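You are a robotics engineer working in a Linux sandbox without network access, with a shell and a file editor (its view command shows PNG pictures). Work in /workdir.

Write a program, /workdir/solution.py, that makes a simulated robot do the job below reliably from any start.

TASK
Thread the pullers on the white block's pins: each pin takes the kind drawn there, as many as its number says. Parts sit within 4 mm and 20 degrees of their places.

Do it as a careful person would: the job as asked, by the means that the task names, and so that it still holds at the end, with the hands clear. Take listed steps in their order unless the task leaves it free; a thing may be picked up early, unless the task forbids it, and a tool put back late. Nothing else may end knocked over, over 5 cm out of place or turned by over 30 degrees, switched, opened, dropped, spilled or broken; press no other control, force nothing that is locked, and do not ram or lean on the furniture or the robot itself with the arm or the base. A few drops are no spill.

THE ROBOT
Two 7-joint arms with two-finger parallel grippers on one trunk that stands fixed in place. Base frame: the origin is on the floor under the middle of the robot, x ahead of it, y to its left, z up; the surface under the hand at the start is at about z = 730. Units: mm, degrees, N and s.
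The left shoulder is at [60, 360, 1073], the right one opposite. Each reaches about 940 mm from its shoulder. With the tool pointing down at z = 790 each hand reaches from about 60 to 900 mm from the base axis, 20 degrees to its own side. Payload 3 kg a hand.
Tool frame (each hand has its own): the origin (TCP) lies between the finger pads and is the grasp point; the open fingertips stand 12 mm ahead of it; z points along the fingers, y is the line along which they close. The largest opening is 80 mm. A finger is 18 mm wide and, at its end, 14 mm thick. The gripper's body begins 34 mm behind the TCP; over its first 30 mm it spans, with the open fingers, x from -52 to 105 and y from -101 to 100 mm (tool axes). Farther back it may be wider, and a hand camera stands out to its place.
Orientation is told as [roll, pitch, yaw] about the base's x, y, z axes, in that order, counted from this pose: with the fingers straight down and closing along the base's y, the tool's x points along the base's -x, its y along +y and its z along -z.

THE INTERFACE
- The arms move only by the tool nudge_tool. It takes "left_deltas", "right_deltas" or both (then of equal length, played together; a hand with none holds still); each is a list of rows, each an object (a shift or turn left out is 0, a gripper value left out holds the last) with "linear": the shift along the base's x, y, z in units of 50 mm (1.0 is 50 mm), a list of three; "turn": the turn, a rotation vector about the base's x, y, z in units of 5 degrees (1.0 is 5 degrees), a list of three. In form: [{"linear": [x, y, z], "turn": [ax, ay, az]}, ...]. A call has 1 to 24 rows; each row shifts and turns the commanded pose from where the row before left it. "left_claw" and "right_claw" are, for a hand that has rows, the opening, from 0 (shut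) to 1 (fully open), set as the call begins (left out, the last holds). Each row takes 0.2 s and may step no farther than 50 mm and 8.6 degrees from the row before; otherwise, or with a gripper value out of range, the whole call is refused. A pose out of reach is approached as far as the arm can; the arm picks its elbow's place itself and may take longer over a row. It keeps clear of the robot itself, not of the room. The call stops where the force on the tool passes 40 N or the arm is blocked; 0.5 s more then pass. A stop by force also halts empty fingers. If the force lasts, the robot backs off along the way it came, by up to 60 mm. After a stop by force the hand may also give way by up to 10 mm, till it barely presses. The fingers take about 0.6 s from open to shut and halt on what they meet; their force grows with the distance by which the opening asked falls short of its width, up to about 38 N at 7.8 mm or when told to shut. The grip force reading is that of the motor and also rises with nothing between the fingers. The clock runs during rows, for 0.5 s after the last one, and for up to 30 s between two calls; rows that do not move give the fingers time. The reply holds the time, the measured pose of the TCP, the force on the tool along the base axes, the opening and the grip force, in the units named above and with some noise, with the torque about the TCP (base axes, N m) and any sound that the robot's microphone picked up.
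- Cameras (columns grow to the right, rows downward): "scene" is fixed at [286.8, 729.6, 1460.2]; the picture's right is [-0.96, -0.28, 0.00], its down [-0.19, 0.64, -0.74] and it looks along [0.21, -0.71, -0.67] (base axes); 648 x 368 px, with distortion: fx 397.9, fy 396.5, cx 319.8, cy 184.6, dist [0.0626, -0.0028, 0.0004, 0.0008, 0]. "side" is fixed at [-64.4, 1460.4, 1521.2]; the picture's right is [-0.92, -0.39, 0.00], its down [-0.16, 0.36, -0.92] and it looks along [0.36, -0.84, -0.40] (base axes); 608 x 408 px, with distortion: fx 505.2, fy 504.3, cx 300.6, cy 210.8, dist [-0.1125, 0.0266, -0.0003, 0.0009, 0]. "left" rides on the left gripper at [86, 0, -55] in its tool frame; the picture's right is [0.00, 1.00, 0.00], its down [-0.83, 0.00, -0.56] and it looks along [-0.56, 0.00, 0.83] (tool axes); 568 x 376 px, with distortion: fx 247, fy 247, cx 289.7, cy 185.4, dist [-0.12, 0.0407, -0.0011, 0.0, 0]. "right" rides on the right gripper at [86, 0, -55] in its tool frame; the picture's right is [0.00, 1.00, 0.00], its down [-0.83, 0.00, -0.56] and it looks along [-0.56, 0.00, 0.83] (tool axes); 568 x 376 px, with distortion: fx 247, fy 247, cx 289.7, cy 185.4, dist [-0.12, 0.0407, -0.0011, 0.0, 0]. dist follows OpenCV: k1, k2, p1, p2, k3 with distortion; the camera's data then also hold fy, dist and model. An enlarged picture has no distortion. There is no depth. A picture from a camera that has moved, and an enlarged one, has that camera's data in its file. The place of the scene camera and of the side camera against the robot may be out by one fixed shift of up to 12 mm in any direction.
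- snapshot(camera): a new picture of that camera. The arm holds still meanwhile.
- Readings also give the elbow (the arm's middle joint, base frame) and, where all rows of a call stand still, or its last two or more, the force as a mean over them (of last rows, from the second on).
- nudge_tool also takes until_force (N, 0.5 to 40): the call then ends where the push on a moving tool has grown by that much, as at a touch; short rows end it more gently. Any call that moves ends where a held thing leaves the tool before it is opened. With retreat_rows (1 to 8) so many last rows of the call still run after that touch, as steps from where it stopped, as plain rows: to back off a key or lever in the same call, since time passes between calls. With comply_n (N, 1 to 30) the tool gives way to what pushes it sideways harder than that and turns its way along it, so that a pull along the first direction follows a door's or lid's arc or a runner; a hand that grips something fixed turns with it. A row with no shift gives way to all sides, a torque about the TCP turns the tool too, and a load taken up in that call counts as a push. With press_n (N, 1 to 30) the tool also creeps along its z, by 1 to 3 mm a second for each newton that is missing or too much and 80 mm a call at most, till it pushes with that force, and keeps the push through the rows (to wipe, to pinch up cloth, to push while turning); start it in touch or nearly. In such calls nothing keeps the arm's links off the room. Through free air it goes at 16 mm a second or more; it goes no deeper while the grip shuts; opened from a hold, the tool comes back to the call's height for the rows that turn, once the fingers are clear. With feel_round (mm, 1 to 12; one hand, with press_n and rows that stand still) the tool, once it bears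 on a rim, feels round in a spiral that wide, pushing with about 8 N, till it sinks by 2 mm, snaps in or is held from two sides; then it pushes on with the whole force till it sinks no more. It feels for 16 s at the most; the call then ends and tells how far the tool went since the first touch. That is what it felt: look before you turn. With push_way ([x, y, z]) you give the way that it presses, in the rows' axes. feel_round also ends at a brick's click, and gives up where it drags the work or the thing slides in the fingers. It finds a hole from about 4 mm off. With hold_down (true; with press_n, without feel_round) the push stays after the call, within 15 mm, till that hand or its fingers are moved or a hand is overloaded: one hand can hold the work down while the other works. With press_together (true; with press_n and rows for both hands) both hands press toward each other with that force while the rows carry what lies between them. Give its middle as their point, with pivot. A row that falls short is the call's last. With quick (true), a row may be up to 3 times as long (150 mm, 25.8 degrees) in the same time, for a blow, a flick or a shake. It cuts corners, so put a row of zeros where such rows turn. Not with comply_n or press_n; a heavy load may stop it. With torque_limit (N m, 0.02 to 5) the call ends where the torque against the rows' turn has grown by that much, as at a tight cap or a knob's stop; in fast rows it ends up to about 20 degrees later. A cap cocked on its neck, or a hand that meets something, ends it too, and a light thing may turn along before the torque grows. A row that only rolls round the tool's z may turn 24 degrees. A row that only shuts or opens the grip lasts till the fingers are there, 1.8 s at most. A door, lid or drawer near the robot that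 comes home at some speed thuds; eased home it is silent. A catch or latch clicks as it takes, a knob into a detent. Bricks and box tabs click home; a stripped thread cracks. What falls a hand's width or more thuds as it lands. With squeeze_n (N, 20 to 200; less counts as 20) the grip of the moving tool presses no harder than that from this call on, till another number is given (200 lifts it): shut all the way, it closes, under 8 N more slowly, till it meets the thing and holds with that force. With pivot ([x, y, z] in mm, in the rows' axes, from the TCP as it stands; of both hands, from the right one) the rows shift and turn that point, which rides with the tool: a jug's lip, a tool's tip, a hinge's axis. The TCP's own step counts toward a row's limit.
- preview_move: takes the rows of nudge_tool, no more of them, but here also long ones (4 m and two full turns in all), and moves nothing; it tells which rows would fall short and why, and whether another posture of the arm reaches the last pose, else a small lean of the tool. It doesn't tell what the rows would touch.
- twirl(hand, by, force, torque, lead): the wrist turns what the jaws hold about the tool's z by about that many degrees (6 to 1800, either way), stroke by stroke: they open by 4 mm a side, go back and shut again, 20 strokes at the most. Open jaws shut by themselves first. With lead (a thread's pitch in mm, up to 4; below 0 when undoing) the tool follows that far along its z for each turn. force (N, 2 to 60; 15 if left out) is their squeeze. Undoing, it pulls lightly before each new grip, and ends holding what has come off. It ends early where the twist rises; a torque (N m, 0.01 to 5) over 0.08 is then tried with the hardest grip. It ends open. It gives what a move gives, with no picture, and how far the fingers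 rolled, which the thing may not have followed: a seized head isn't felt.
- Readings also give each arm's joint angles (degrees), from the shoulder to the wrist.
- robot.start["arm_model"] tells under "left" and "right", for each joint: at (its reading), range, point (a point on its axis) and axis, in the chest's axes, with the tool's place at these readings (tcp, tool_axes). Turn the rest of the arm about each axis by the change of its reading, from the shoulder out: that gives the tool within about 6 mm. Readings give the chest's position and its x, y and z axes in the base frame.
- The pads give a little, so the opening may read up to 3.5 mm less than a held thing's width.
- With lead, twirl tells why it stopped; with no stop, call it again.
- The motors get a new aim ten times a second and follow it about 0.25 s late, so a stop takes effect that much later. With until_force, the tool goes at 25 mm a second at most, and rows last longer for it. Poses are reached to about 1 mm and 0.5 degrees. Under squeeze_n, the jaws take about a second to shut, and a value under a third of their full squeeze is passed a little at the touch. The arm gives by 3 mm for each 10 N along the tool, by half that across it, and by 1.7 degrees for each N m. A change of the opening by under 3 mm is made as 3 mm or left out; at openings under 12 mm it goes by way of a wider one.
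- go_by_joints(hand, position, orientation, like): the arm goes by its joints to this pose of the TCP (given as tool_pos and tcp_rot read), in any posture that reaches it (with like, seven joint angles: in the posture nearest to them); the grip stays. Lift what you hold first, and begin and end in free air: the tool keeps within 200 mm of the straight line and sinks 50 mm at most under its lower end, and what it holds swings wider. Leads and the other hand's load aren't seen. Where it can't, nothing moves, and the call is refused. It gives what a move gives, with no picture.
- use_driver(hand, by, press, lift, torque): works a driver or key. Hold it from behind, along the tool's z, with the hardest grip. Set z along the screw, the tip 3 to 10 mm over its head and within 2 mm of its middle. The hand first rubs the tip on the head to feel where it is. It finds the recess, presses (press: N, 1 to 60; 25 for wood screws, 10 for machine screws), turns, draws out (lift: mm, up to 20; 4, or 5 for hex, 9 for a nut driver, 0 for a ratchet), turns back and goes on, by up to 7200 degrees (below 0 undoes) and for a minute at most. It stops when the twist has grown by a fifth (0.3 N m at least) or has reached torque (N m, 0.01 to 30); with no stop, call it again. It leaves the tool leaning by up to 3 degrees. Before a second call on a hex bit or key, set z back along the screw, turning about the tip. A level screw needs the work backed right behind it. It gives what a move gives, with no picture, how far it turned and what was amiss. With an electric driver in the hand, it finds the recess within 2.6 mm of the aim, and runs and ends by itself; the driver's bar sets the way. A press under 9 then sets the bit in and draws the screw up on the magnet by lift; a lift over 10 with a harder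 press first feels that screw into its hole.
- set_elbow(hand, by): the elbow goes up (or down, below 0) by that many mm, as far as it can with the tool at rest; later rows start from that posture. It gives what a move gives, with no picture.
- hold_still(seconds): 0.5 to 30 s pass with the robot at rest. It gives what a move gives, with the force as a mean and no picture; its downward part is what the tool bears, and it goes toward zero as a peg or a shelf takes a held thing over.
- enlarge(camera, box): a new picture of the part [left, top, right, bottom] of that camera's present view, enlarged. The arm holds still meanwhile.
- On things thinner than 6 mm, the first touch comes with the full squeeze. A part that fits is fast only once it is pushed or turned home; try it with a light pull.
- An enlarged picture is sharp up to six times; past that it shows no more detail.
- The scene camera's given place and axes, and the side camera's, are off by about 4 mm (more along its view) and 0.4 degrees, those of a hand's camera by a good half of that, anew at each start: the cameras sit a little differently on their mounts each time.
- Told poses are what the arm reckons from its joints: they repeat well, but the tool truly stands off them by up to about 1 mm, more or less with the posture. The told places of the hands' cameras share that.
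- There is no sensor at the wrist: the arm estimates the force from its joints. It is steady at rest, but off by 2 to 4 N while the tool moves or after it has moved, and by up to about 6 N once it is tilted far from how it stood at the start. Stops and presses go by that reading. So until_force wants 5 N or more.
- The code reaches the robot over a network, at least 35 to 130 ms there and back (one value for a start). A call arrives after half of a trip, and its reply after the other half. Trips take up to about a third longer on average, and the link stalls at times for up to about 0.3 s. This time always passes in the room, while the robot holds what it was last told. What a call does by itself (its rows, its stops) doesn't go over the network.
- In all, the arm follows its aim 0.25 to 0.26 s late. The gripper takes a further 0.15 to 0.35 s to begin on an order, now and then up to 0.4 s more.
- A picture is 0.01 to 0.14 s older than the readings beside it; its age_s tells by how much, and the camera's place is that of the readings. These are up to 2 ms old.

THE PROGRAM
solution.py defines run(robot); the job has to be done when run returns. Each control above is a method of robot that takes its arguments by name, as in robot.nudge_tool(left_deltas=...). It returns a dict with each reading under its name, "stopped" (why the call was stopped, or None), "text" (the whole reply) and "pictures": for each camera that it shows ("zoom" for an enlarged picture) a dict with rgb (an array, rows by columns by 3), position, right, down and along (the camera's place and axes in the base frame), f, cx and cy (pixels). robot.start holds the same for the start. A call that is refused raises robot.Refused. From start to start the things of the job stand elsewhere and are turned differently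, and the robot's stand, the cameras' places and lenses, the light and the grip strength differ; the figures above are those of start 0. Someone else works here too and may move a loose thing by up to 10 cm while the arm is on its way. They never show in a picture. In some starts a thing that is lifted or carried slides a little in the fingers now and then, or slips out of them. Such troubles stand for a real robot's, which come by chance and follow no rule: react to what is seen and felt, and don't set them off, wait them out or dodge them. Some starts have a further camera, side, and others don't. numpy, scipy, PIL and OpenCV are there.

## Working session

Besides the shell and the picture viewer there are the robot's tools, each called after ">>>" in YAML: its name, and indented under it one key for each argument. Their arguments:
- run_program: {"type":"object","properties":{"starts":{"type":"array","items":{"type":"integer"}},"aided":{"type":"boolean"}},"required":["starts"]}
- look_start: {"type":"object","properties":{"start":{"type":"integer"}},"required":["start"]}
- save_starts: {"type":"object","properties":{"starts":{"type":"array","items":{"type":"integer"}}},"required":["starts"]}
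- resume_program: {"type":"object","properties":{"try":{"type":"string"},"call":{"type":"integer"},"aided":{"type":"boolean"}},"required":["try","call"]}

Start 0 reads:
time_s: 0.0
left_tool_pos: [632.6, 247.9, 1048.5]
left_tcp_rot: [0.0, 0.0, 0.1]
left_force: [0.0, 0.0, 0.0]
left_moment: [0.0, 0.0, 0.0]
left_finger_gap: 80.0
left_finger_force: 0.2
left_joint angles: [6.6, 7.3, 4.7, 112.7, -0.7, 60.0, 11.6]
left_elbow: [180.1, 339.0, 1375.9]
right_tool_pos: [563.4, -267.2, 1004.4]
right_tcp_rot: [0.0, 0.0, 0.0]
right_force: [0.0, 0.0, 0.0]
right_moment: [0.0, 0.0, 0.0]
right_finger_gap: 80.0
right_finger_force: 0.1
right_joint angles: [6.0, -1.5, 4.5, 130.8, 0.1, 50.6, 10.3]
right_elbow: [133.0, -345.9, 1390.7]
chest position: [-0.0, 0.1, 1072.9]
chest axes: [[1.0, 0.0004, 0.0], [-0.0004, 1.0, 0.0], [0.0, 0.0, 1.0]]
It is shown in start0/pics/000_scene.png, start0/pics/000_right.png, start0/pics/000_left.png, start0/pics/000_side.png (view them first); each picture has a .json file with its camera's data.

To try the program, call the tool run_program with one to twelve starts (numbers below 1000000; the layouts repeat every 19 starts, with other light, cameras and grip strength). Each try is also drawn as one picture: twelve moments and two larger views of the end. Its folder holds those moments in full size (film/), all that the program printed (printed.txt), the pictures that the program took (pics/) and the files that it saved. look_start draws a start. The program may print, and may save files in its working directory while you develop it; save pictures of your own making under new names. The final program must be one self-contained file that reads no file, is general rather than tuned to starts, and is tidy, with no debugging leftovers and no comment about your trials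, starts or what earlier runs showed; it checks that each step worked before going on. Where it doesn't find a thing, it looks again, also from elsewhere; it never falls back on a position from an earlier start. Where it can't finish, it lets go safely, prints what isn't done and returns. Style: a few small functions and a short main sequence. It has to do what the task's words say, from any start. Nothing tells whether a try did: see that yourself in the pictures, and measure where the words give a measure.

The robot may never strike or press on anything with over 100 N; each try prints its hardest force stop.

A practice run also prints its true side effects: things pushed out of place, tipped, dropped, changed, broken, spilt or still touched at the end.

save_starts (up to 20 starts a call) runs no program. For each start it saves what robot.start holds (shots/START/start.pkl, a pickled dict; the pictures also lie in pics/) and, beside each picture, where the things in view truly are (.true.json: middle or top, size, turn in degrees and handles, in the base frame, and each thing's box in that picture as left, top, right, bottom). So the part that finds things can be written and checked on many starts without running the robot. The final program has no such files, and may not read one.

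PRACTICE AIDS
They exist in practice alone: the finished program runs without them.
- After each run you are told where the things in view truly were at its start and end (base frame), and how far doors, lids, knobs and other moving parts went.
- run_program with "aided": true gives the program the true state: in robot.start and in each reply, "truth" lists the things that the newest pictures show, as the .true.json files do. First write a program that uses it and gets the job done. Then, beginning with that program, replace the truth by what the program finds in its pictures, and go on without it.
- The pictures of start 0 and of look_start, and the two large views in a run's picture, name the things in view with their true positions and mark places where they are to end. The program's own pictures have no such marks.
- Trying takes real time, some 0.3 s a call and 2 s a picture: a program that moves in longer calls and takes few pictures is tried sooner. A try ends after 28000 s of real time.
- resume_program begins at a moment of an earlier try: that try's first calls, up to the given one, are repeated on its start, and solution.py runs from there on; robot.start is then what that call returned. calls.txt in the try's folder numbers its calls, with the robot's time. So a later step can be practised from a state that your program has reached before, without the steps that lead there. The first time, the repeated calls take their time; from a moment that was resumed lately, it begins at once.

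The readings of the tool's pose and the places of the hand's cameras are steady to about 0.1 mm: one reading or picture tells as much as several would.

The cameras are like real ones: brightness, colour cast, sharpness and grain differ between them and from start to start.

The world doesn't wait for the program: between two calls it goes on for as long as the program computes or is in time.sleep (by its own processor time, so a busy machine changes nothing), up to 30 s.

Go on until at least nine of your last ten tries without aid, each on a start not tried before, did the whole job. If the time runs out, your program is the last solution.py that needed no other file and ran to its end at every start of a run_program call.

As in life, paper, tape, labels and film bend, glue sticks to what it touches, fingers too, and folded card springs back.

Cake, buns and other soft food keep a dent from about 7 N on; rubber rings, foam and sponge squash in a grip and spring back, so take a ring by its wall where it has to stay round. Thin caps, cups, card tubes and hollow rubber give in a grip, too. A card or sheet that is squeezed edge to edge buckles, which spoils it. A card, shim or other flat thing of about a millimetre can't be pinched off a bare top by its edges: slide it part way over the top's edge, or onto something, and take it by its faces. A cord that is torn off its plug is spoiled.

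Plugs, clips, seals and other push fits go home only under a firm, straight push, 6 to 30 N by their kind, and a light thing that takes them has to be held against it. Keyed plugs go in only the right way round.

```bash
cd /workdir; ls -laR . | head -50; cat start0/pics/*.json; nproc; python3 -V
```

```text
.:
total 16
drwxr-xr-x  4 agent agent 4096 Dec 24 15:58 .
drwxr-xr-x 22 root  root  4096 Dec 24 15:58 ..
drwxr-xr-x  2 agent agent 4096 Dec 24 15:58 pics
drwxr-xr-x  3 agent agent 4096 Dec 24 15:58 start0

./pics:
total 8
drwxr-xr-x 2 agent agent 4096 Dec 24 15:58 .
drwxr-xr-x 4 agent agent 4096 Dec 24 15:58 ..

./start0:
total 12
drwxr-xr-x 3 agent agent 4096 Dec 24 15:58 .
drwxr-xr-x 4 agent agent 4096 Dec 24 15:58 ..
drwxr-xr-x 2 agent agent 4096 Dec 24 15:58 pics

./start0/pics:
total 1272
drwxr-xr-x 2 agent agent   4096 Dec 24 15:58 .
drwxr-xr-x 3 agent agent   4096 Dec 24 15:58 ..
-rw-r--r-- 1 agent agent    266 Jan  1  1970 000_left.json
-rw-r--r-- 1 agent agent 301754 Jan  1  1970 000_left.png
-rw-r--r-- 1 agent agent    268 Jan  1  1970 000_right.json
-rw-r--r-- 1 agent agent 318686 Jan  1  1970 000_right.png
-rw-r--r-- 1 agent agent    275 Jan  1  1970 000_scene.json
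-rw-r--r-- 1 agent agent 315682 Jan  1  1970 000_scene.png
-rw-r--r-- 1 agent agent    277 Jan  1  1970 000_side.json
-rw-r--r-- 1 agent agent 333483 Jan  1  1970 000_side.png
{"position": [547.3, 247.7, 1103.3], "right": [-0.0015, 1.0, 0.0014], "down": [0.8272, 0.0005, 0.5619], "along": [0.5619, 0.002, -0.8272], "f": 247.0, "cx": 289.7, "cy": 185.4, "fy": 247.0, "dist": [-0.12, 0.0407, -0.0011, 0.0, 0], "model": "radial", "age_s": 0.107}{"position": [478.8, -267.1, 1059.2], "right": [-0.0017, 1.0, 0.0015], "down": [0.8268, 0.0004, 0.5624], "along": [0.5624, 0.0022, -0.8268], "f": 247.0, "cx": 289.7, "cy": 185.4, "fy": 247.0, "dist": [-0.12, 0.0407, -0.0011, 0.0, 0], "model": "radial", "age_s": 0.098}{"position": [286.8, 729.6, 1460.2], "right": [-0.9608, -0.2772, 0.0], "down": [-0.1853, 0.6424, -0.7436], "along": [0.2061, -0.7145, -0.6686], "f": 397.9, "cx": 319.8, "cy": 184.6, "fy": 396.5, "dist": [0.0626, -0.0028, 0.0004, 0.0008, 0], "model": "radial", "age_s": 0.077}{"position": [-64.4, 1460.4, 1521.2], "right": [-0.9196, -0.3928, 0.0], "down": [-0.1557, 0.3646, -0.9181], "along": [0.3606, -0.8443, -0.3964], "f": 505.2, "cx": 300.6, "cy": 210.8, "fy": 504.3, "dist": [-0.1125, 0.0266, -0.0003, 0.0009, 0], "model": "radial", "age_s": 0.079}2
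Python 3.13.15
```

View /workdir/start0/pics/000_scene.png

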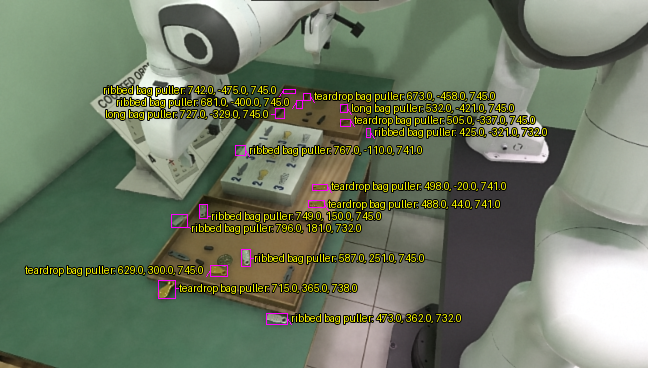

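View /workdir/start0/pics/000_right.png

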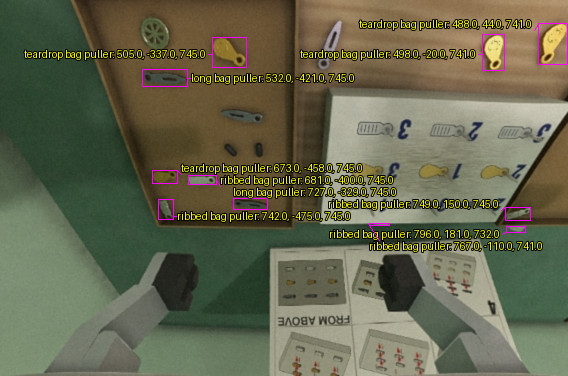

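View /workdir/start0/pics/000_left.png

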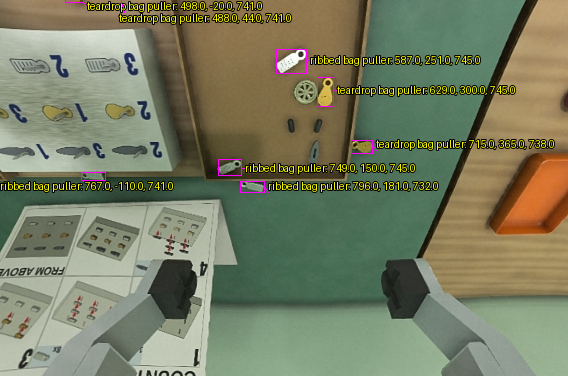

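View /workdir/start0/pics/000_side.png

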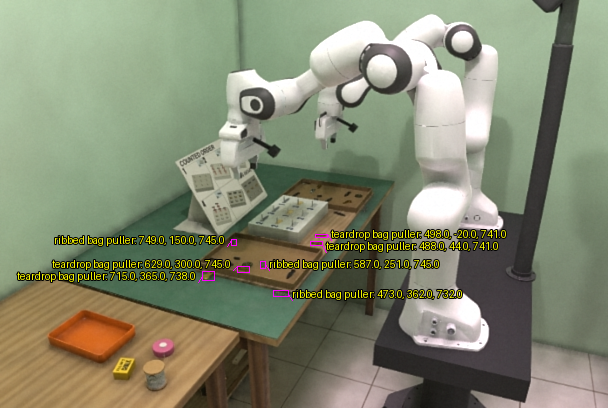

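>>> save_starts:
  starts: [0,1,2,3,4,5,6,7,8,9,10,11,12,13,14,15,16,17,18]

```text
shots/0: start.pkl, pics/000_scene.true.json, pics/000_right.true.json, pics/000_left.true.json, pics/000_side.true.json
shots/1: start.pkl, pics/000_scene.true.json, pics/000_right.true.json, pics/000_left.true.json, pics/000_side.true.json
shots/2: start.pkl, pics/000_scene.true.json, pics/000_right.true.json, pics/000_left.true.json, pics/000_side.true.json
shots/3: start.pkl, pics/000_scene.true.json, pics/000_right.true.json, pics/000_left.true.json, pics/000_side.true.json
shots/4: start.pkl, pics/000_scene.true.json, pics/000_right.true.json, pics/000_left.true.json, pics/000_side.true.json
shots/5: start.pkl, pics/000_scene.true.json, pics/000_right.true.json, pics/000_left.true.json, pics/000_side.true.json
shots/6: start.pkl, pics/000_scene.true.json, pics/000_right.true.json, pics/000_left.true.json, pics/000_side.true.json
shots/7: start.pkl, pics/000_scene.true.json, pics/000_right.true.json, pics/000_left.true.json, pics/000_side.true.json
shots/8: start.pkl, pics/000_scene.true.json, pics/000_right.true.json, pics/000_left.true.json, pics/000_side.true.json
shots/9: start.pkl, pics/000_scene.true.json, pics/000_right.true.json, pics/000_left.true.json, pics/000_side.true.json
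shots/10: start.pkl, pics/000_scene.true.json, pics/000_right.true.json, pics/000_left.true.json, pics/000_side.true.json
shots/11: start.pkl, pics/000_scene.true.json, pics/000_right.true.json, pics/000_left.true.json, pics/000_side.true.json
shots/12: start.pkl, pics/000_scene.true.json, pics/000_right.true.json, pics/000_left.true.json, pics/000_side.true.json
shots/13: start.pkl, pics/000_scene.true.json, pics/000_right.true.json, pics/000_left.true.json, pics/000_side.true.json
shots/14: start.pkl, pics/000_scene.true.json, pics/000_right.true.json, pics/000_left.true.json, pics/000_side.true.json
shots/15: start.pkl, pics/000_scene.true.json, pics/000_right.true.json, pics/000_left.true.json, pics/000_side.true.json
shots/16: start.pkl, pics/000_scene.true.json, pics/000_right.true.json, pics/000_left.true.json, pics/000_side.true.json
shots/17: start.pkl, pics/000_scene.true.json, pics/000_right.true.json, pics/000_left.true.json, pics/000_side.true.json
shots/18: start.pkl, pics/000_scene.true.json, pics/000_right.true.json, pics/000_left.true.json, pics/000_side.true.json
```

```bash
cd /workdir; ls shots/0 shots/0/pics; cat shots/0/pics/000_scene.true.json; echo; python3 -c "
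import pickle
d=pickle.load(open('shots/0/start.pkl','rb'))
for k,v in d.items():
    if k=='pictures':
        for c,p in v.items(): print(c,{a:(b if a!='rgb' else b.shape) for a,b in p.items()})
    else: print(k,repr(v))
"; pip list 2>/dev/null; free -g
```

```text
shots/0:
pics
start.pkl

shots/0/pics:
000_left.json
000_left.png
000_left.true.json
000_right.json
000_right.png
000_right.true.json
000_scene.json
000_scene.png
000_scene.true.json
000_side.json
000_side.png
000_side.true.json
{"time_s": 0.0, "things": [{"name": "ribbed bag puller", "centre": [796.0, 181.0, 732.0], "size": [42.0, 15.0, 5.0], "yaw": 72.0, "tilt": 0, "foot_top_z": [730.0, 735.0], "box": [171, 214, 187, 227]}, {"name": "ribbed bag puller", "centre": [587.0, 251.0, 745.0], "size": [42.0, 15.0, 5.0], "yaw": -58.0, "tilt": 0, "foot_top_z": [743.0, 748.0], "box": [241, 249, 250, 266]}, {"name": "ribbed bag puller", "centre": [742.0, -475.0, 745.0], "size": [42.0, 15.0, 5.0], "yaw": -176.0, "tilt": 0, "foot_top_z": [743.0, 748.0], "box": [283, 89, 295, 93]}, {"name": "ribbed bag puller", "centre": [473.0, 362.0, 732.0], "size": [42.0, 15.0, 5.0], "yaw": 2.0, "tilt": 0, "foot_top_z": [730.0, 735.0], "box": [266, 313, 287, 324]}, {"name": "ribbed bag puller", "centre": [425.0, -321.0, 732.0], "size": [42.0, 15.0, 5.0], "yaw": -80.0, "tilt": 0, "foot_top_z": [730.0, 735.0], "box": [366, 128, 370, 137]}, {"name": "ribbed bag puller", "centre": [767.0, -110.0, 741.0], "size": [42.0, 15.0, 5.0], "yaw": 85.0, "tilt": 0, "foot_top_z": [739.0, 744.0], "box": [235, 145, 245, 155]}, {"name": "ribbed bag puller", "centre": [749.0, 150.0, 745.0], "size": [42.0, 15.0, 5.0], "yaw": -66.0, "tilt": 0, "foot_top_z": [743.0, 748.0], "box": [199, 204, 207, 218]}, {"name": "ribbed bag puller", "centre": [681.0, -400.0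, 745.0], "size": [42.0, 15.0, 5.0], "yaw": -88.0, "tilt": 0, "foot_top_z": [743.0, 748.0], "box": [296, 100, 302, 108]}, {"name": "teardrop bag puller", "centre": [498.0, -20.0, 741.0], "size": [40.0, 22.0, 5.0], "yaw": -149.0, "tilt": 0, "foot_top_z": [739.0, 744.0], "box": [312, 184, 327, 190]}, {"name": "teardrop bag puller", "centre": [505.0, -337.0, 745.0], "size": [40.0, 22.0, 5.0], "yaw": -125.0, "tilt": 0, "foot_top_z": [743.0, 748.0], "box": [340, 119, 350, 126]}, {"name": "teardrop bag puller", "centre": [673.0, -458.0, 745.0], "size": [40.0, 22.0, 5.0], "yaw": -77.0, "tilt": 0, "foot_top_z": [743.0, 748.0], "box": [303, 93, 310, 100]}, {"name": "teardrop bag puller", "centre": [715.0, 365.0, 738.0], "size": [40.0, 22.0, 5.0], "yaw": 73.0, "tilt": 15, "foot_top_z": [729.0, 746.0], "box": [158, 280, 175, 298]}, {"name": "teardrop bag puller", "centre": [488.0, 44.0, 741.0], "size": [40.0, 22.0, 5.0], "yaw": -161.0, "tilt": 0, "foot_top_z": [739.0, 744.0], "box": [308, 200, 324, 207]}, {"name": "teardrop bag puller", "centre": [629.0, 300.0, 745.0], "size": [40.0, 22.0, 5.0], "yaw": -6.0, "tilt": 0, "foot_top_z": [743.0, 748.0], "box": [210, 265, 227, 276]}, {"name": "long bag puller", "centre": [727.0, -329.0, 745.0], "size": [55.0, 14.0, 5.0], "yaw": 82.0, "tilt": 0, "foot_top_z": [743.0, 748.0], "box": [275, 108, 284, 118]}, {"name": "long bag puller", "centre": [532.0, -421.0, 745.0], "size": [55.0, 14.0, 5.0], "yaw": 84.0, "tilt": 0, "foot_top_z": [743.0, 748.0], "box": [340, 104, 347, 112]}]}
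stopped None
text 'time_s: 0.0\nleft_tool_pos: [632.6, 247.9, 1048.5]\nleft_tcp_rot: [0.0, 0.0, 0.1]\nleft_force: [0.0, 0.0, 0.0]\nleft_moment: [0.0, 0.0, 0.0]\nleft_finger_gap: 80.0\nleft_finger_force: 0.2\nleft_joint angles: [6.6, 7.3, 4.7, 112.7, -0.7, 60.0, 11.6]\nleft_elbow: [180.1, 339.0, 1375.9]\nright_tool_pos: [563.4, -267.2, 1004.4]\nright_tcp_rot: [0.0, 0.0, 0.0]\nright_force: [0.0, 0.0, 0.0]\nright_moment: [0.0, 0.0, 0.0]\nright_finger_gap: 80.0\nright_finger_force: 0.1\nright_joint angles: [6.0, -1.5, 4.5, 130.8, 0.1, 50.6, 10.3]\nright_elbow: [133.0, -345.9, 1390.7]\nchest position: [-0.0, 0.1, 1072.9]\nchest axes: [[1.0, 0.0004, 0.0], [-0.0004, 1.0, 0.0], [0.0, 0.0, 1.0]]'
time_s 0.0
left_tool_pos [632.6, 247.9, 1048.5]
left_tcp_rot [0.0, 0.0, 0.1]
left_force [0.0, 0.0, 0.0]
left_moment [0.0, 0.0, 0.0]
left_finger_gap 80.0
left_finger_force 0.2
left_joint angles [6.6, 7.3, 4.7, 112.7, -0.7, 60.0, 11.6]
left_elbow [180.1, 339.0, 1375.9]
right_tool_pos [563.4, -267.2, 1004.4]
right_tcp_rot [0.0, 0.0, 0.0]
right_force [0.0, 0.0, 0.0]
right_moment [0.0, 0.0, 0.0]
right_finger_gap 80.0
right_finger_force 0.1
right_joint angles [6.0, -1.5, 4.5, 130.8, 0.1, 50.6, 10.3]
right_elbow [133.0, -345.9, 1390.7]
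chest position [-0.0, 0.1, 1072.9]
chest axes [[1.0, 0.0004, 0.0], [-0.0004, 1.0, 0.0], [0.0, 0.0, 1.0]]
scene {'position': array([ 286.8,  729.6, 1460.2]), 'right': array([-0.9608, -0.2772,  0.    ]), 'down': array([-0.1853,  0.6424, -0.7436]), 'along': array([ 0.2061, -0.7145, -0.6686]), 'f': 397.9, 'cx': 319.8, 'cy': 184.6, 'fy': 396.5, 'dist': array([ 0.0626, -0.0028,  0.0004,  0.0008,  0.    ]), 'model': 'radial', 'age_s': 0.077, 'rgb': (368, 648, 3)}
right {'position': array([ 478.8, -267.1, 1059.2]), 'right': array([-0.0017,  1.    ,  0.0015]), 'down': array([8.268e-01, 4.000e-04, 5.624e-01]), 'along': array([ 0.5624,  0.0022, -0.8268]), 'f': 247.0, 'cx': 289.7, 'cy': 185.4, 'fy': 247.0, 'dist': array([-0.12  ,  0.0407, -0.0011,  0.    ,  0.    ]), 'model': 'radial', 'age_s': 0.098, 'rgb': (376, 568, 3)}
left {'position': array([ 547.3,  247.7, 1103.3]), 'right': array([-0.0015,  1.    ,  0.0014]), 'down': array([8.272e-01, 5.000e-04, 5.619e-01]), 'along': array([ 0.5619,  0.002 , -0.8272]), 'f': 247.0, 'cx': 289.7, 'cy': 185.4, 'fy': 247.0, 'dist': array([-0.12  ,  0.0407, -0.0011,  0.    ,  0.    ]), 'model': 'radial', 'age_s': 0.107, 'rgb': (376, 568, 3)}
side {'position': array([ -64.4, 1460.4, 1521.2]), 'right': array([-0.9196, -0.3928,  0.    ]), 'down': array([-0.1557,  0.3646, -0.9181]), 'along': array([ 0.3606, -0.8443, -0.3964]), 'f': 505.2, 'cx': 300.6, 'cy': 210.8, 'fy': 504.3, 'dist': array([-0.1125,  0.0266, -0.0003,  0.0009,  0.    ]), 'model': 'radial', 'age_s': 0.079, 'rgb': (408, 608, 3)}
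arm_model {'left': {'at': [6.57, 7.27, 4.68, 112.74, -0.69, 60.03, 11.59], 'range': [[-164.0, 164.0], [-99.0, 99.0], [-164.0, 164.0], [6.0, 174.0], [-164.0, 164.0], [-33.0, 179.0], [-209.0, 119.0]], 'point': [[60.0, 360.0, 0.0], [60.0, 360.0, 0.0], [99.7, 355.4, 313.5], [180.0, 339.4, 303.0], [546.4, 265.5, 182.6], [546.4, 265.5, 182.6], [632.6, 247.8, 75.5]], 'axis': [[0.0, 0.0, -1.0], [0.1145, 0.9934, 0.0], [-0.1258, 0.0145, -0.992], [0.1945, 0.9809, -0.0103], [-0.8486, 0.1735, 0.4998], [0.2004, 0.9797, 0.0], [0.0004, -0.0001, 1.0]], 'slides': [False, False, False, False, False, False, False], 'tcp': [632.6, 247.9, -24.5], 'tool_axes': [[-1.0, -0.0006, 0.0004], [-0.0006, 1.0, 0.0001], [-0.0004, 0.0001, -1.0]]}, 'right': {'at': [5.96, -1.47, 4.45, 130.82, 0.14, 50.64, 10.3], 'range': [[-164.0, 164.0], [-99.0, 99.0], [-164.0, 164.0], [6.0, 174.0], [-164.0, 164.0], [-33.0, 179.0], [-209.0, 119.0]], 'point': [[60.0, -360.0, 0.0], [60.0, -360.0, 0.0], [52.0, -360.8, 315.9], [133.1, -345.9, 318.0], [476.6, -283.2, 138.3], [476.6, -283.2, 138.3], [563.2, -267.4, 31.3]], 'axis': [[0.0, 0.0, 1.0], [-0.1038, 0.9946, 0.0], [-0.0255, -0.0027, 0.9997], [-0.1807, 0.9835, -0.002], [0.7607, 0.1385, -0.6341], [-0.1792, 0.9838, -0.0001], [0.0002, -0.0001, -1.0]], 'slides': [False, False, False, False, False, False, False], 'tcp': [563.3, -267.4, -68.7], 'tool_axes': [[-1.0, -0.0005, -0.0002], [-0.0005, 1.0, -0.0001], [0.0002, -0.0001, -1.0]]}}
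               total        used        free      shared  buff/cache   available
Mem:               3           0           3           0           0           3
Swap:              0           0           0
```

```bash
cd /workdir; python3 -c "
import json,glob,pickle
for s in range(19):
    th={}
    for f in glob.glob(f'shots/{s}/pics/*.true.json'):
        for t in json.load(open(f))['things']:
            th[(t['name'],tuple(t['centre']))]=t
    d=pickle.load(open(f'shots/{s}/start.pkl','rb'))
    print('START',s,len(th),d['left_tool_pos'],d['right_tool_pos'],d['chest position'],list(d['pictures']), d['pictures']['left']['rgb'].shape,d['pictures']['left']['f'])
    if s<3:
      for k in sorted(th): t=th[k]; print('   ',{a:b for a,b in t.items() if a!='box'})
    else:
      from collections import Counter
      print('   ',Counter((t['name'],tuple(t['size'])) for t in th.values()))
"; python3 -c "import numpy,scipy,cv2,PIL;print(numpy.__version__,scipy.__version__,cv2.__version__,PIL.__version__)"; python3 -c "import torch" ; python3 -c "import matplotlib"; python3 -c "import sklearn"; which gcc g++ cc
```

```text
START 0 16 [632.6, 247.9, 1048.5] [563.4, -267.2, 1004.4] [-0.0, 0.1, 1072.9] ['scene', 'right', 'left', 'side'] (376, 568, 3) 247.0
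    {'name': 'long bag puller', 'centre': [532.0, -421.0, 745.0], 'size': [55.0, 14.0, 5.0], 'yaw': 84.0, 'tilt': 0, 'foot_top_z': [743.0, 748.0]}
    {'name': 'long bag puller', 'centre': [727.0, -329.0, 745.0], 'size': [55.0, 14.0, 5.0], 'yaw': 82.0, 'tilt': 0, 'foot_top_z': [743.0, 748.0]}
    {'name': 'ribbed bag puller', 'centre': [425.0, -321.0, 732.0], 'size': [42.0, 15.0, 5.0], 'yaw': -80.0, 'tilt': 0, 'foot_top_z': [730.0, 735.0]}
    {'name': 'ribbed bag puller', 'centre': [473.0, 362.0, 732.0], 'size': [42.0, 15.0, 5.0], 'yaw': 2.0, 'tilt': 0, 'foot_top_z': [730.0, 735.0]}
    {'name': 'ribbed bag puller', 'centre': [587.0, 251.0, 745.0], 'size': [42.0, 15.0, 5.0], 'yaw': -58.0, 'tilt': 0, 'foot_top_z': [743.0, 748.0]}
    {'name': 'ribbed bag puller', 'centre': [681.0, -400.0, 745.0], 'size': [42.0, 15.0, 5.0], 'yaw': -88.0, 'tilt': 0, 'foot_top_z': [743.0, 748.0]}
    {'name': 'ribbed bag puller', 'centre': [742.0, -475.0, 745.0], 'size': [42.0, 15.0, 5.0], 'yaw': -176.0, 'tilt': 0, 'foot_top_z': [743.0, 748.0]}
    {'name': 'ribbed bag puller', 'centre': [749.0, 150.0, 745.0], 'size': [42.0, 15.0, 5.0], 'yaw': -66.0, 'tilt': 0, 'foot_top_z': [743.0, 748.0]}
    {'name': 'ribbed bag puller', 'centre': [767.0, -110.0, 741.0], 'size': [42.0, 15.0, 5.0], 'yaw': 85.0, 'tilt': 0, 'foot_top_z': [739.0, 744.0]}
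    {'name': 'ribbed bag puller', 'centre': [796.0, 181.0, 732.0], 'size': [42.0, 15.0, 5.0], 'yaw': 72.0, 'tilt': 0, 'foot_top_z': [730.0, 735.0]}
    {'name': 'teardrop bag puller', 'centre': [488.0, 44.0, 741.0], 'size': [40.0, 22.0, 5.0], 'yaw': -161.0, 'tilt': 0, 'foot_top_z': [739.0, 744.0]}
    {'name': 'teardrop bag puller', 'centre': [498.0, -20.0, 741.0], 'size': [40.0, 22.0, 5.0], 'yaw': -149.0, 'tilt': 0, 'foot_top_z': [739.0, 744.0]}
    {'name': 'teardrop bag puller', 'centre': [505.0, -337.0, 745.0], 'size': [40.0, 22.0, 5.0], 'yaw': -125.0, 'tilt': 0, 'foot_top_z': [743.0, 748.0]}
    {'name': 'teardrop bag puller', 'centre': [629.0, 300.0, 745.0], 'size': [40.0, 22.0, 5.0], 'yaw': -6.0, 'tilt': 0, 'foot_top_z': [743.0, 748.0]}
    {'name': 'teardrop bag puller', 'centre': [673.0, -458.0, 745.0], 'size': [40.0, 22.0, 5.0], 'yaw': -77.0, 'tilt': 0, 'foot_top_z': [743.0, 748.0]}
    {'name': 'teardrop bag puller', 'centre': [715.0, 365.0, 738.0], 'size': [40.0, 22.0, 5.0], 'yaw': 73.0, 'tilt': 15, 'foot_top_z': [729.0, 746.0]}
START 1 16 [450.4, 248.1, 1060.6] [621.0, -249.0, 1036.2] [-0.1, -0.0, 1073.0] ['scene', 'right', 'left', 'side'] (376, 568, 3) 247.0
    {'name': 'long bag puller', 'centre': [432.0, -471.0, 745.0], 'size': [55.0, 14.0, 5.0], 'yaw': 84.0, 'tilt': 0, 'foot_top_z': [743.0, 748.0]}
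    {'name': 'long bag puller', 'centre': [627.0, -379.0, 745.0], 'size': [55.0, 14.0, 5.0], 'yaw': 82.0, 'tilt': 0, 'foot_top_z': [743.0, 748.0]}
    {'name': 'ribbed bag puller', 'centre': [385.0, -58.0, 741.0], 'size': [42.0, 15.0, 5.0], 'yaw': -44.0, 'tilt': 0, 'foot_top_z': [739.0, 744.0]}
    {'name': 'ribbed bag puller', 'centre': [432.0, -362.0, 745.0], 'size': [42.0, 15.0, 5.0], 'yaw': 144.0, 'tilt': 0, 'foot_top_z': [743.0, 748.0]}
    {'name': 'ribbed bag puller', 'centre': [455.0, 130.0, 745.0], 'size': [42.0, 15.0, 5.0], 'yaw': 128.0, 'tilt': 0, 'foot_top_z': [743.0, 748.0]}
    {'name': 'ribbed bag puller', 'centre': [537.0, -497.0, 745.0], 'size': [42.0, 15.0, 5.0], 'yaw': 91.0, 'tilt': 0, 'foot_top_z': [743.0, 748.0]}
    {'name': 'ribbed bag puller', 'centre': [663.0, -200.0, 741.0], 'size': [42.0, 15.0, 5.0], 'yaw': 110.0, 'tilt': 0, 'foot_top_z': [739.0, 744.0]}
    {'name': 'ribbed bag puller', 'centre': [664.0, -294.0, 741.0], 'size': [42.0, 15.0, 5.0], 'yaw': 175.0, 'tilt': 0, 'foot_top_z': [739.0, 744.0]}
    {'name': 'ribbed bag puller', 'centre': [737.0, 179.0, 732.0], 'size': [42.0, 15.0, 5.0], 'yaw': -162.0, 'tilt': 0, 'foot_top_z': [730.0, 735.0]}
    {'name': 'ribbed bag puller', 'centre': [811.0, 184.0, 732.0], 'size': [42.0, 15.0, 5.0], 'yaw': 56.0, 'tilt': 0, 'foot_top_z': [730.0, 735.0]}
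    {'name': 'teardrop bag puller', 'centre': [367.0, -514.0, 745.0], 'size': [40.0, 22.0, 5.0], 'yaw': 161.0, 'tilt': 0, 'foot_top_z': [743.0, 748.0]}
    {'name': 'teardrop bag puller', 'centre': [374.0, 78.0, 745.0], 'size': [40.0, 22.0, 5.0], 'yaw': 4.0, 'tilt': 0, 'foot_top_z': [743.0, 748.0]}
    {'name': 'teardrop bag puller', 'centre': [396.0, -177.0, 741.0], 'size': [40.0, 22.0, 5.0], 'yaw': -110.0, 'tilt': 0, 'foot_top_z': [739.0, 744.0]}
    {'name': 'teardrop bag puller', 'centre': [455.0, 312.0, 732.0], 'size': [40.0, 22.0, 5.0], 'yaw': 1.0, 'tilt': 0, 'foot_top_z': [730.0, 735.0]}
    {'name': 'teardrop bag puller', 'centre': [527.0, 167.0, 745.0], 'size': [40.0, 22.0, 5.0], 'yaw': 131.0, 'tilt': 0, 'foot_top_z': [743.0, 748.0]}
    {'name': 'teardrop bag puller', 'centre': [708.0, -376.0, 732.0], 'size': [40.0, 22.0, 5.0], 'yaw': 150.0, 'tilt': 0, 'foot_top_z': [730.0, 735.0]}
START 2 16 [506.0, 266.2, 1016.4] [531.9, -163.3, 1035.9] [-0.0, -0.2, 1072.8] ['scene', 'right', 'left', 'side'] (376, 568, 3) 247.0
    {'name': 'long bag puller', 'centre': [532.0, -371.0, 745.0], 'size': [55.0, 14.0, 5.0], 'yaw': 84.0, 'tilt': 0, 'foot_top_z': [743.0, 748.0]}
    {'name': 'long bag puller', 'centre': [727.0, -279.0, 745.0], 'size': [55.0, 14.0, 5.0], 'yaw': 82.0, 'tilt': 0, 'foot_top_z': [743.0, 748.0]}
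    {'name': 'ribbed bag puller', 'centre': [450.0, 8.0, 741.0], 'size': [42.0, 15.0, 5.0], 'yaw': -72.0, 'tilt': 0, 'foot_top_z': [739.0, 744.0]}
    {'name': 'ribbed bag puller', 'centre': [466.0, -412.0, 745.0], 'size': [42.0, 15.0, 5.0], 'yaw': -33.0, 'tilt': 0, 'foot_top_z': [743.0, 748.0]}
    {'name': 'ribbed bag puller', 'centre': [539.0, 364.0, 745.0], 'size': [42.0, 15.0, 5.0], 'yaw': -138.0, 'tilt': 0, 'foot_top_z': [743.0, 748.0]}
    {'name': 'ribbed bag puller', 'centre': [596.0, -402.0, 745.0], 'size': [42.0, 15.0, 5.0], 'yaw': 93.0, 'tilt': 0, 'foot_top_z': [743.0, 748.0]}
    {'name': 'ribbed bag puller', 'centre': [685.0, -316.0, 745.0], 'size': [42.0, 15.0, 5.0], 'yaw': 91.0, 'tilt': 0, 'foot_top_z': [743.0, 748.0]}
    {'name': 'ribbed bag puller', 'centre': [741.0, -385.0, 745.0], 'size': [42.0, 15.0, 5.0], 'yaw': 169.0, 'tilt': 0, 'foot_top_z': [743.0, 748.0]}
    {'name': 'ribbed bag puller', 'centre': [782.0, 123.0, 739.0], 'size': [42.0, 15.0, 5.0], 'yaw': 18.0, 'tilt': 17, 'foot_top_z': [730.0, 748.0]}
    {'name': 'ribbed bag puller', 'centre': [872.0, 244.0, 732.0], 'size': [42.0, 15.0, 5.0], 'yaw': 147.0, 'tilt': 0, 'foot_top_z': [730.0, 735.0]}
    {'name': 'teardrop bag puller', 'centre': [426.0, -89.0, 736.0], 'size': [40.0, 22.0, 5.0], 'yaw': -77.0, 'tilt': 28, 'foot_top_z': [728.0, 745.0]}
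    {'name': 'teardrop bag puller', 'centre': [462.0, -143.0, 741.0], 'size': [40.0, 22.0, 5.0], 'yaw': 11.0, 'tilt': 0, 'foot_top_z': [739.0, 744.0]}
    {'name': 'teardrop bag puller', 'centre': [494.0, 74.0, 741.0], 'size': [40.0, 22.0, 5.0], 'yaw': -32.0, 'tilt': 0, 'foot_top_z': [739.0, 744.0]}
    {'name': 'teardrop bag puller', 'centre': [535.0, 217.0, 745.0], 'size': [40.0, 22.0, 5.0], 'yaw': 95.0, 'tilt': 0, 'foot_top_z': [743.0, 748.0]}
    {'name': 'teardrop bag puller', 'centre': [649.0, 416.0, 737.0], 'size': [40.0, 22.0, 5.0], 'yaw': -69.0, 'tilt': 15, 'foot_top_z': [729.0, 746.0]}
    {'name': 'teardrop bag puller', 'centre': [678.0, -371.0, 745.0], 'size': [40.0, 22.0, 5.0], 'yaw': -97.0, 'tilt': 0, 'foot_top_z': [743.0, 748.0]}
START 3 16 [468.8, 208.7, 1034.4] [573.0, -168.4, 1063.8] [-0.1, -0.0, 1072.9] ['scene', 'right', 'left', 'side'] (376, 568, 3) 247.0
    Counter({('ribbed bag puller', (42.0, 15.0, 5.0)): 8, ('teardrop bag puller', (40.0, 22.0, 5.0)): 6, ('long bag puller', (55.0, 14.0, 5.0)): 2})
START 4 16 [427.1, 316.5, 1009.5] [614.7, -40.3, 1033.4] [0.1, -0.0, 1073.0] ['scene', 'right', 'left', 'side'] (376, 568, 3) 247.0
    Counter({('ribbed bag puller', (42.0, 15.0, 5.0)): 8, ('teardrop bag puller', (40.0, 22.0, 5.0)): 6, ('long bag puller', (55.0, 14.0, 5.0)): 2})
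START 5 16 [538.7, 398.7, 1000.4] [407.1, -52.8, 1092.6] [-0.1, -0.2, 1073.0] ['scene', 'right', 'left', 'side'] (376, 568, 3) 247.0
    Counter({('ribbed bag puller', (42.0, 15.0, 5.0)): 7, ('teardrop bag puller', (40.0, 22.0, 5.0)): 6, ('long bag puller', (55.0, 14.0, 5.0)): 3})
START 6 16 [449.6, 388.2, 1011.9] [640.3, -111.8, 1031.5] [0.1, -0.1, 1073.0] ['scene', 'right', 'left', 'side'] (376, 568, 3) 247.0
    Counter({('ribbed bag puller', (42.0, 15.0, 5.0)): 8, ('teardrop bag puller', (40.0, 22.0, 5.0)): 6, ('long bag puller', (55.0, 14.0, 5.0)): 2})
START 7 16 [549.6, 234.7, 1097.9] [557.2, -257.6, 996.9] [0.1, -0.0, 1073.0] ['scene', 'right', 'left', 'side'] (376, 568, 3) 247.0
    Counter({('ribbed bag puller', (42.0, 15.0, 5.0)): 8, ('teardrop bag puller', (40.0, 22.0, 5.0)): 6, ('long bag puller', (55.0, 14.0, 5.0)): 2})
START 8 16 [530.2, 298.0, 1050.1] [636.2, -238.1, 1006.2] [0.1, 0.0, 1073.0] ['scene', 'right', 'left', 'side'] (376, 568, 3) 247.0
    Counter({('ribbed bag puller', (42.0, 15.0, 5.0)): 7, ('teardrop bag puller', (40.0, 22.0, 5.0)): 6, ('long bag puller', (55.0, 14.0, 5.0)): 3})
START 9 16 [544.6, 112.4, 1092.1] [448.8, -294.1, 1050.1] [-0.1, -0.0, 1073.1] ['scene', 'right', 'left', 'side'] (376, 568, 3) 247.0
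    Counter({('ribbed bag puller', (42.0, 15.0, 5.0)): 8, ('teardrop bag puller', (40.0, 22.0, 5.0)): 6, ('long bag puller', (55.0, 14.0, 5.0)): 2})
START 10 16 [517.5, 230.6, 1083.8] [629.2, -283.4, 1007.7] [-0.0, 0.1, 1073.1] ['scene', 'right', 'left', 'side'] (376, 568, 3) 247.0
    Counter({('ribbed bag puller', (42.0, 15.0, 5.0)): 8, ('teardrop bag puller', (40.0, 22.0, 5.0)): 6, ('long bag puller', (55.0, 14.0, 5.0)): 2})
START 11 16 [479.1, 186.0, 1036.7] [529.9, -247.1, 1093.8] [-0.1, 0.0, 1073.1] ['scene', 'right', 'left', 'side'] (376, 568, 3) 247.0
    Counter({('ribbed bag puller', (42.0, 15.0, 5.0)): 8, ('teardrop bag puller', (40.0, 22.0, 5.0)): 6, ('long bag puller', (55.0, 14.0, 5.0)): 2})
START 12 16 [491.4, 281.8, 1025.1] [536.6, -173.9, 1043.7] [0.2, 0.0, 1072.9] ['scene', 'right', 'left', 'side'] (376, 568, 3) 247.0
    Counter({('ribbed bag puller', (42.0, 15.0, 5.0)): 8, ('teardrop bag puller', (40.0, 22.0, 5.0)): 6, ('long bag puller', (55.0, 14.0, 5.0)): 2})
START 13 16 [453.8, 295.0, 1047.0] [592.1, -129.6, 1082.9] [0.0, -0.1, 1072.8] ['scene', 'right', 'left', 'side'] (376, 568, 3) 247.0
    Counter({('ribbed bag puller', (42.0, 15.0, 5.0)): 8, ('teardrop bag puller', (40.0, 22.0, 5.0)): 6, ('long bag puller', (55.0, 14.0, 5.0)): 2})
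START 14 16 [458.1, 270.3, 1042.5] [602.2, -200.3, 1005.2] [0.0, -0.1, 1073.1] ['scene', 'right', 'left', 'side'] (376, 568, 3) 247.0
    Counter({('ribbed bag puller', (42.0, 15.0, 5.0)): 8, ('teardrop bag puller', (40.0, 22.0, 5.0)): 6, ('long bag puller', (55.0, 14.0, 5.0)): 2})
START 15 16 [396.8, 373.3, 1024.6] [408.5, -39.4, 1084.3] [-0.0, 0.1, 1073.1] ['scene', 'right', 'left', 'side'] (376, 568, 3) 247.0
    Counter({('ribbed bag puller', (42.0, 15.0, 5.0)): 8, ('teardrop bag puller', (40.0, 22.0, 5.0)): 6, ('long bag puller', (55.0, 14.0, 5.0)): 2})
START 16 16 [593.5, 363.8, 1060.4] [510.0, -130.1, 1073.6] [0.1, 0.0, 1073.2] ['scene', 'right', 'left', 'side'] (376, 568, 3) 247.0
    Counter({('ribbed bag puller', (42.0, 15.0, 5.0)): 8, ('teardrop bag puller', (40.0, 22.0, 5.0)): 6, ('long bag puller', (55.0, 14.0, 5.0)): 2})
START 17 16 [563.7, 388.1, 1007.8] [599.2, -195.3, 1042.4] [0.1, 0.1, 1073.1] ['scene', 'right', 'left', 'side'] (376, 568, 3) 247.0
    Counter({('ribbed bag puller', (42.0, 15.0, 5.0)): 8, ('teardrop bag puller', (40.0, 22.0, 5.0)): 6, ('long bag puller', (55.0, 14.0, 5.0)): 2})
START 18 16 [417.9, 326.3, 1076.8] [407.7, -43.9, 1095.0] [-0.0, -0.1, 1072.9] ['scene', 'right', 'left', 'side'] (376, 568, 3) 247.0
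    Counter({('ribbed bag puller', (42.0, 15.0, 5.0)): 8, ('teardrop bag puller', (40.0, 22.0, 5.0)): 6, ('long bag puller', (55.0, 14.0, 5.0)): 2})
2.3.5 1.16.1 4.12.0 12.3.0Traceback (most recent call last):
  File "<string>", line 1, in <module>
    import torch
ModuleNotFoundError: No module named 'torch'
Traceback (most recent call last):
  File "<string>", line 1, in <module>
    import matplotlib
ModuleNotFoundError: No module named 'matplotlib'
Traceback (most recent call last):
  File "<string>", line 1, in <module>
    import sklearn
ModuleNotFoundError: No module named 'sklearn'
which: no gcc in (/usr/local/sbin:/usr/local/bin:/usr/sbin:/usr/bin:/sbin:/bin)
which: no g++ in (/usr/local/sbin:/usr/local/bin:/usr/sbin:/usr/bin:/sbin:/bin)
which: no cc in (/usr/local/sbin:/usr/local/bin:/usr/sbin:/usr/bin:/sbin:/bin)
```

```bash
cd /workdir; mkdir -p v; python3 -c "
import pickle,cv2,numpy as np
for g in range(0,19,6):
  ims=[]
  for s in range(g,min(g+6,19)):
    d=pickle.load(open(f'shots/{s}/start.pkl','rb'))
    im=cv2.resize(d['pictures']['scene']['rgb'][...,::-1],(648,368))
    cv2.putText(im,str(s),(5,25),0,1,(0,0,255),2)
    ims.append(im)
  while len(ims)<6: ims.append(ims[0]*0)
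  cv2.imwrite(f'v/scenes{g}.png',np.vstack([np.hstack(ims[i:i+2]) for i in (0,2,4)]))
"
```

```text
(no output)
```

View /workdir/v/scenes0.png

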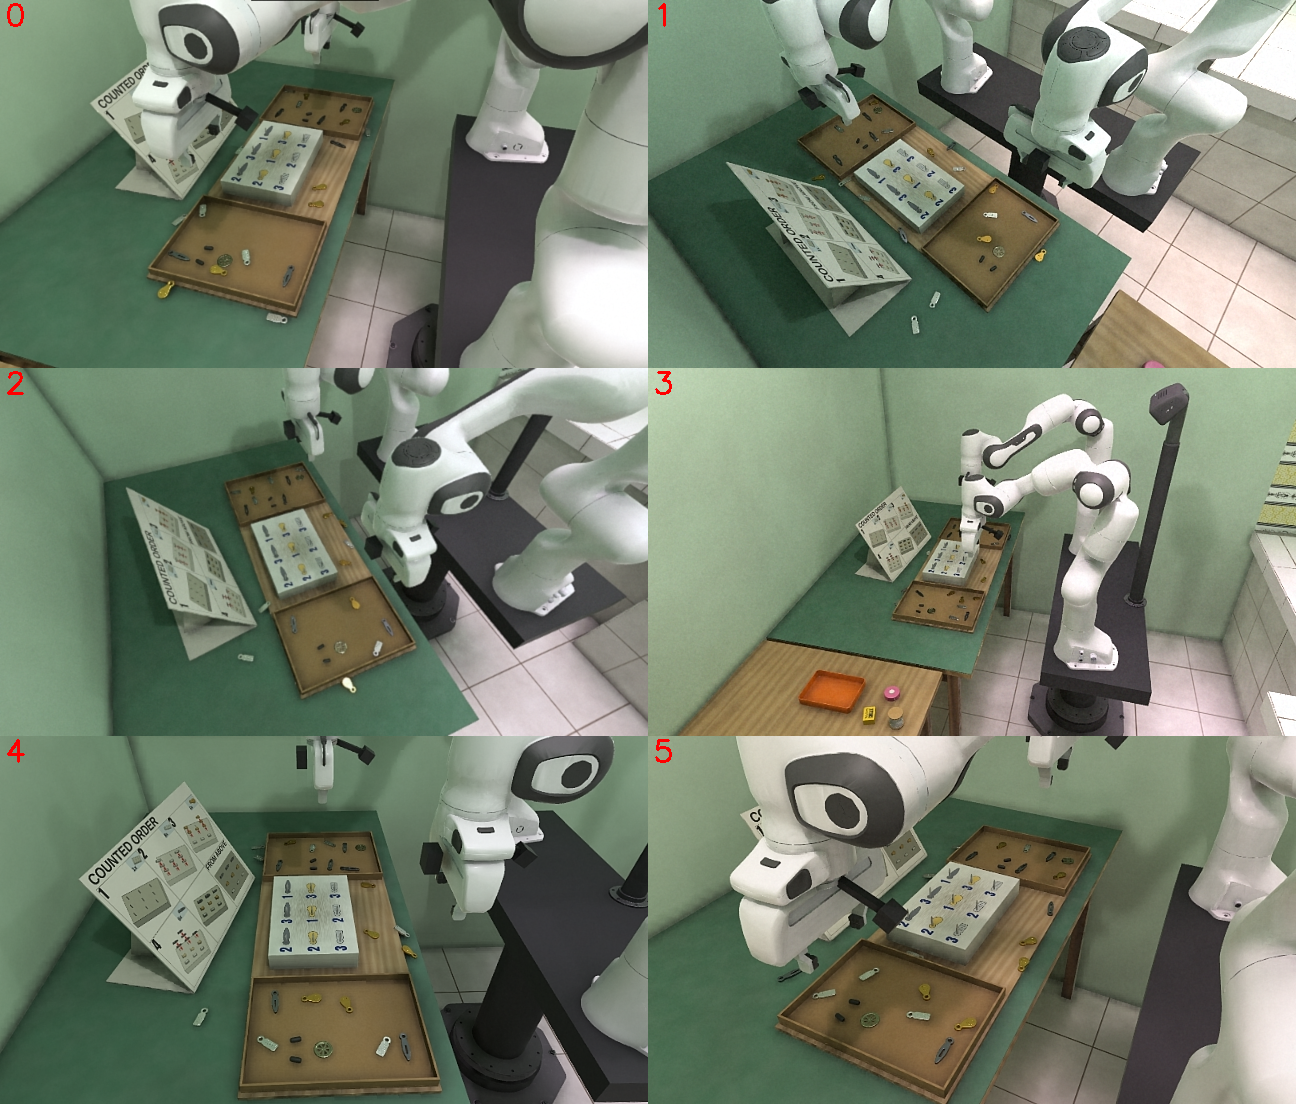

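View /workdir/v/scenes6.png

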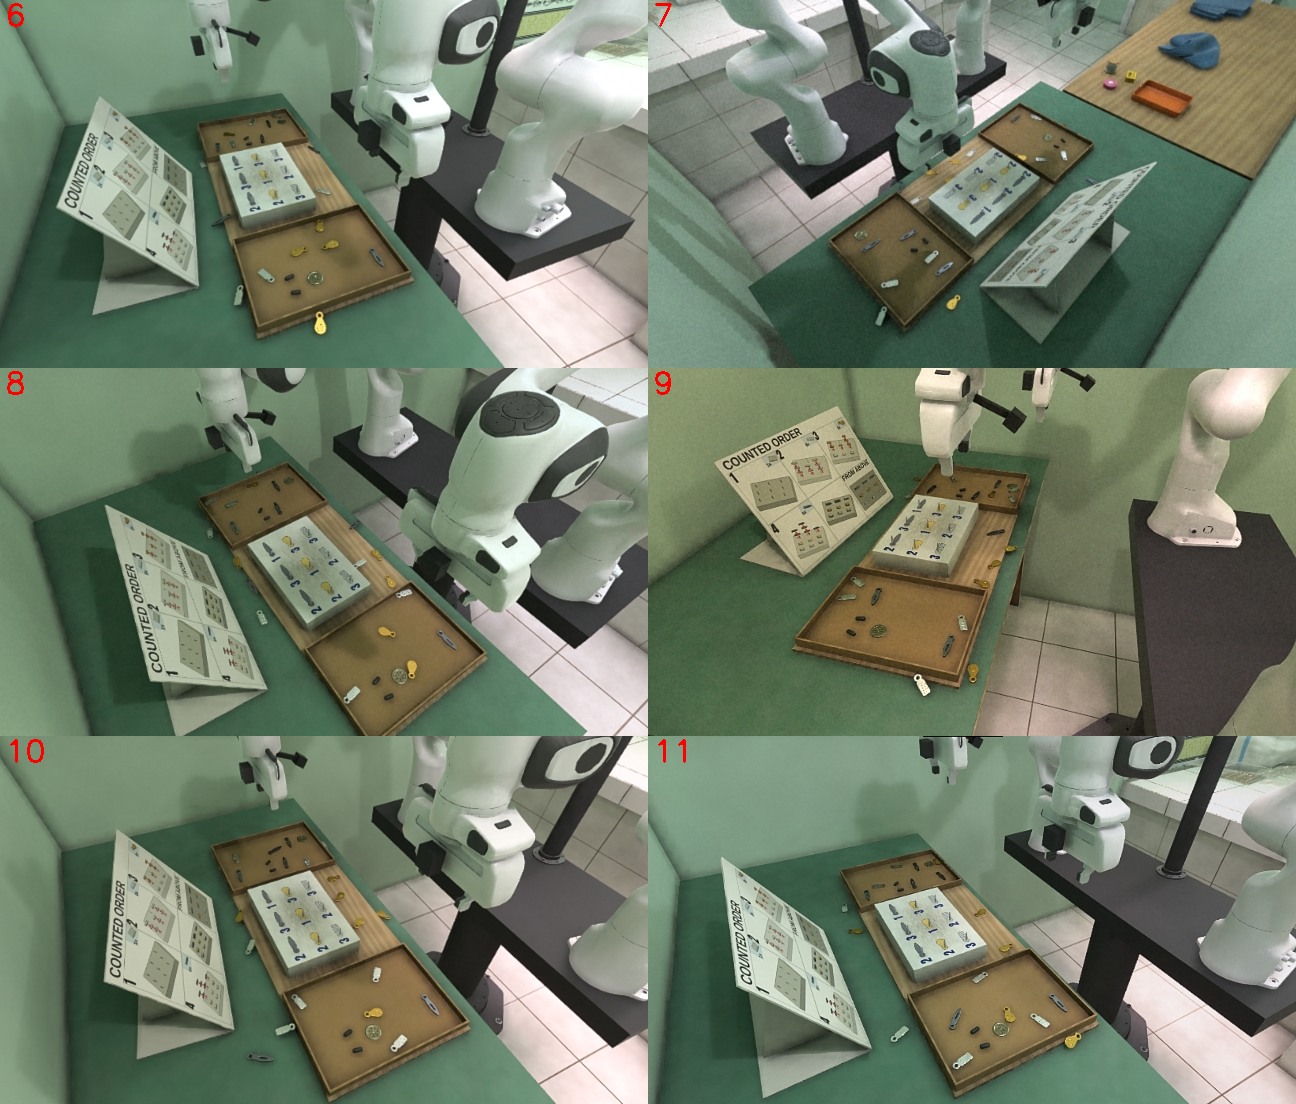

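```bash
cd /workdir; cat > solution.py <<'EOF'
import numpy as np, pickle
from scipy.spatial.transform import Rotation as Rot
def pose(r,h):
    return np.array(r[h+'_tool_pos']), Rot.from_euler('xyz',r[h+'_tcp_rot'],degrees=True)
def go(robot,r,h,p,rpy,**kw):
    p0,R0=pose(r,h)
    d=np.array(p)-p0; w=(Rot.from_euler('xyz',rpy,degrees=True)*R0.inv()).as_rotvec(degrees=True)
    n=int(max(1,np.ceil(np.linalg.norm(d)/45),np.ceil(np.linalg.norm(w)/8)))
    rows=[{'linear':list(d/n/50),'turn':list(w/n/5)}]*n
    r=robot.nudge_tool(**{h+'_deltas':rows},**kw)
    print(r['text']); print(list(r.get('pictures',{})), list(r))
    return r
def run(robot):
    r=robot.start
    print(r.get('truth'))
    r=go(robot,r,'left',[640,300,1000],[0,0,0])
    r=go(robot,r,'right',[640,-40,900],[0,0,0])
    s=robot.snapshot(camera='right'); print(s['text'],list(s), s.get('truth'))
    s=robot.enlarge(camera='right',box=[140,0,440,200]); print(s['text'],{k:v for k,v in s['pictures']['zoom'].items() if k!='rgb'},s['pictures']['zoom']['rgb'].shape)
    r=go(robot,r,'right',[680,-40,960],[0,-40,0])
    s=robot.snapshot(camera='right')
    s=robot.enlarge(camera='right',box=[140,50,440,250])
    r=go(robot,r,'right',[740,-40,900],[0,34,0])
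    s=robot.snapshot(camera='right')
    s=robot.enlarge(camera='right',box=[140,85,440,285])
    s=robot.enlarge(camera='right',box=[240,150,340,220])
    r=go(robot,r,'right',[640,-40,840],[0,0,0],right_claw=0.2)
    s=robot.snapshot(camera='right')
    s=robot.enlarge(camera='right',box=[190,190,390,330])
EOF
```

```text
(no output)
```

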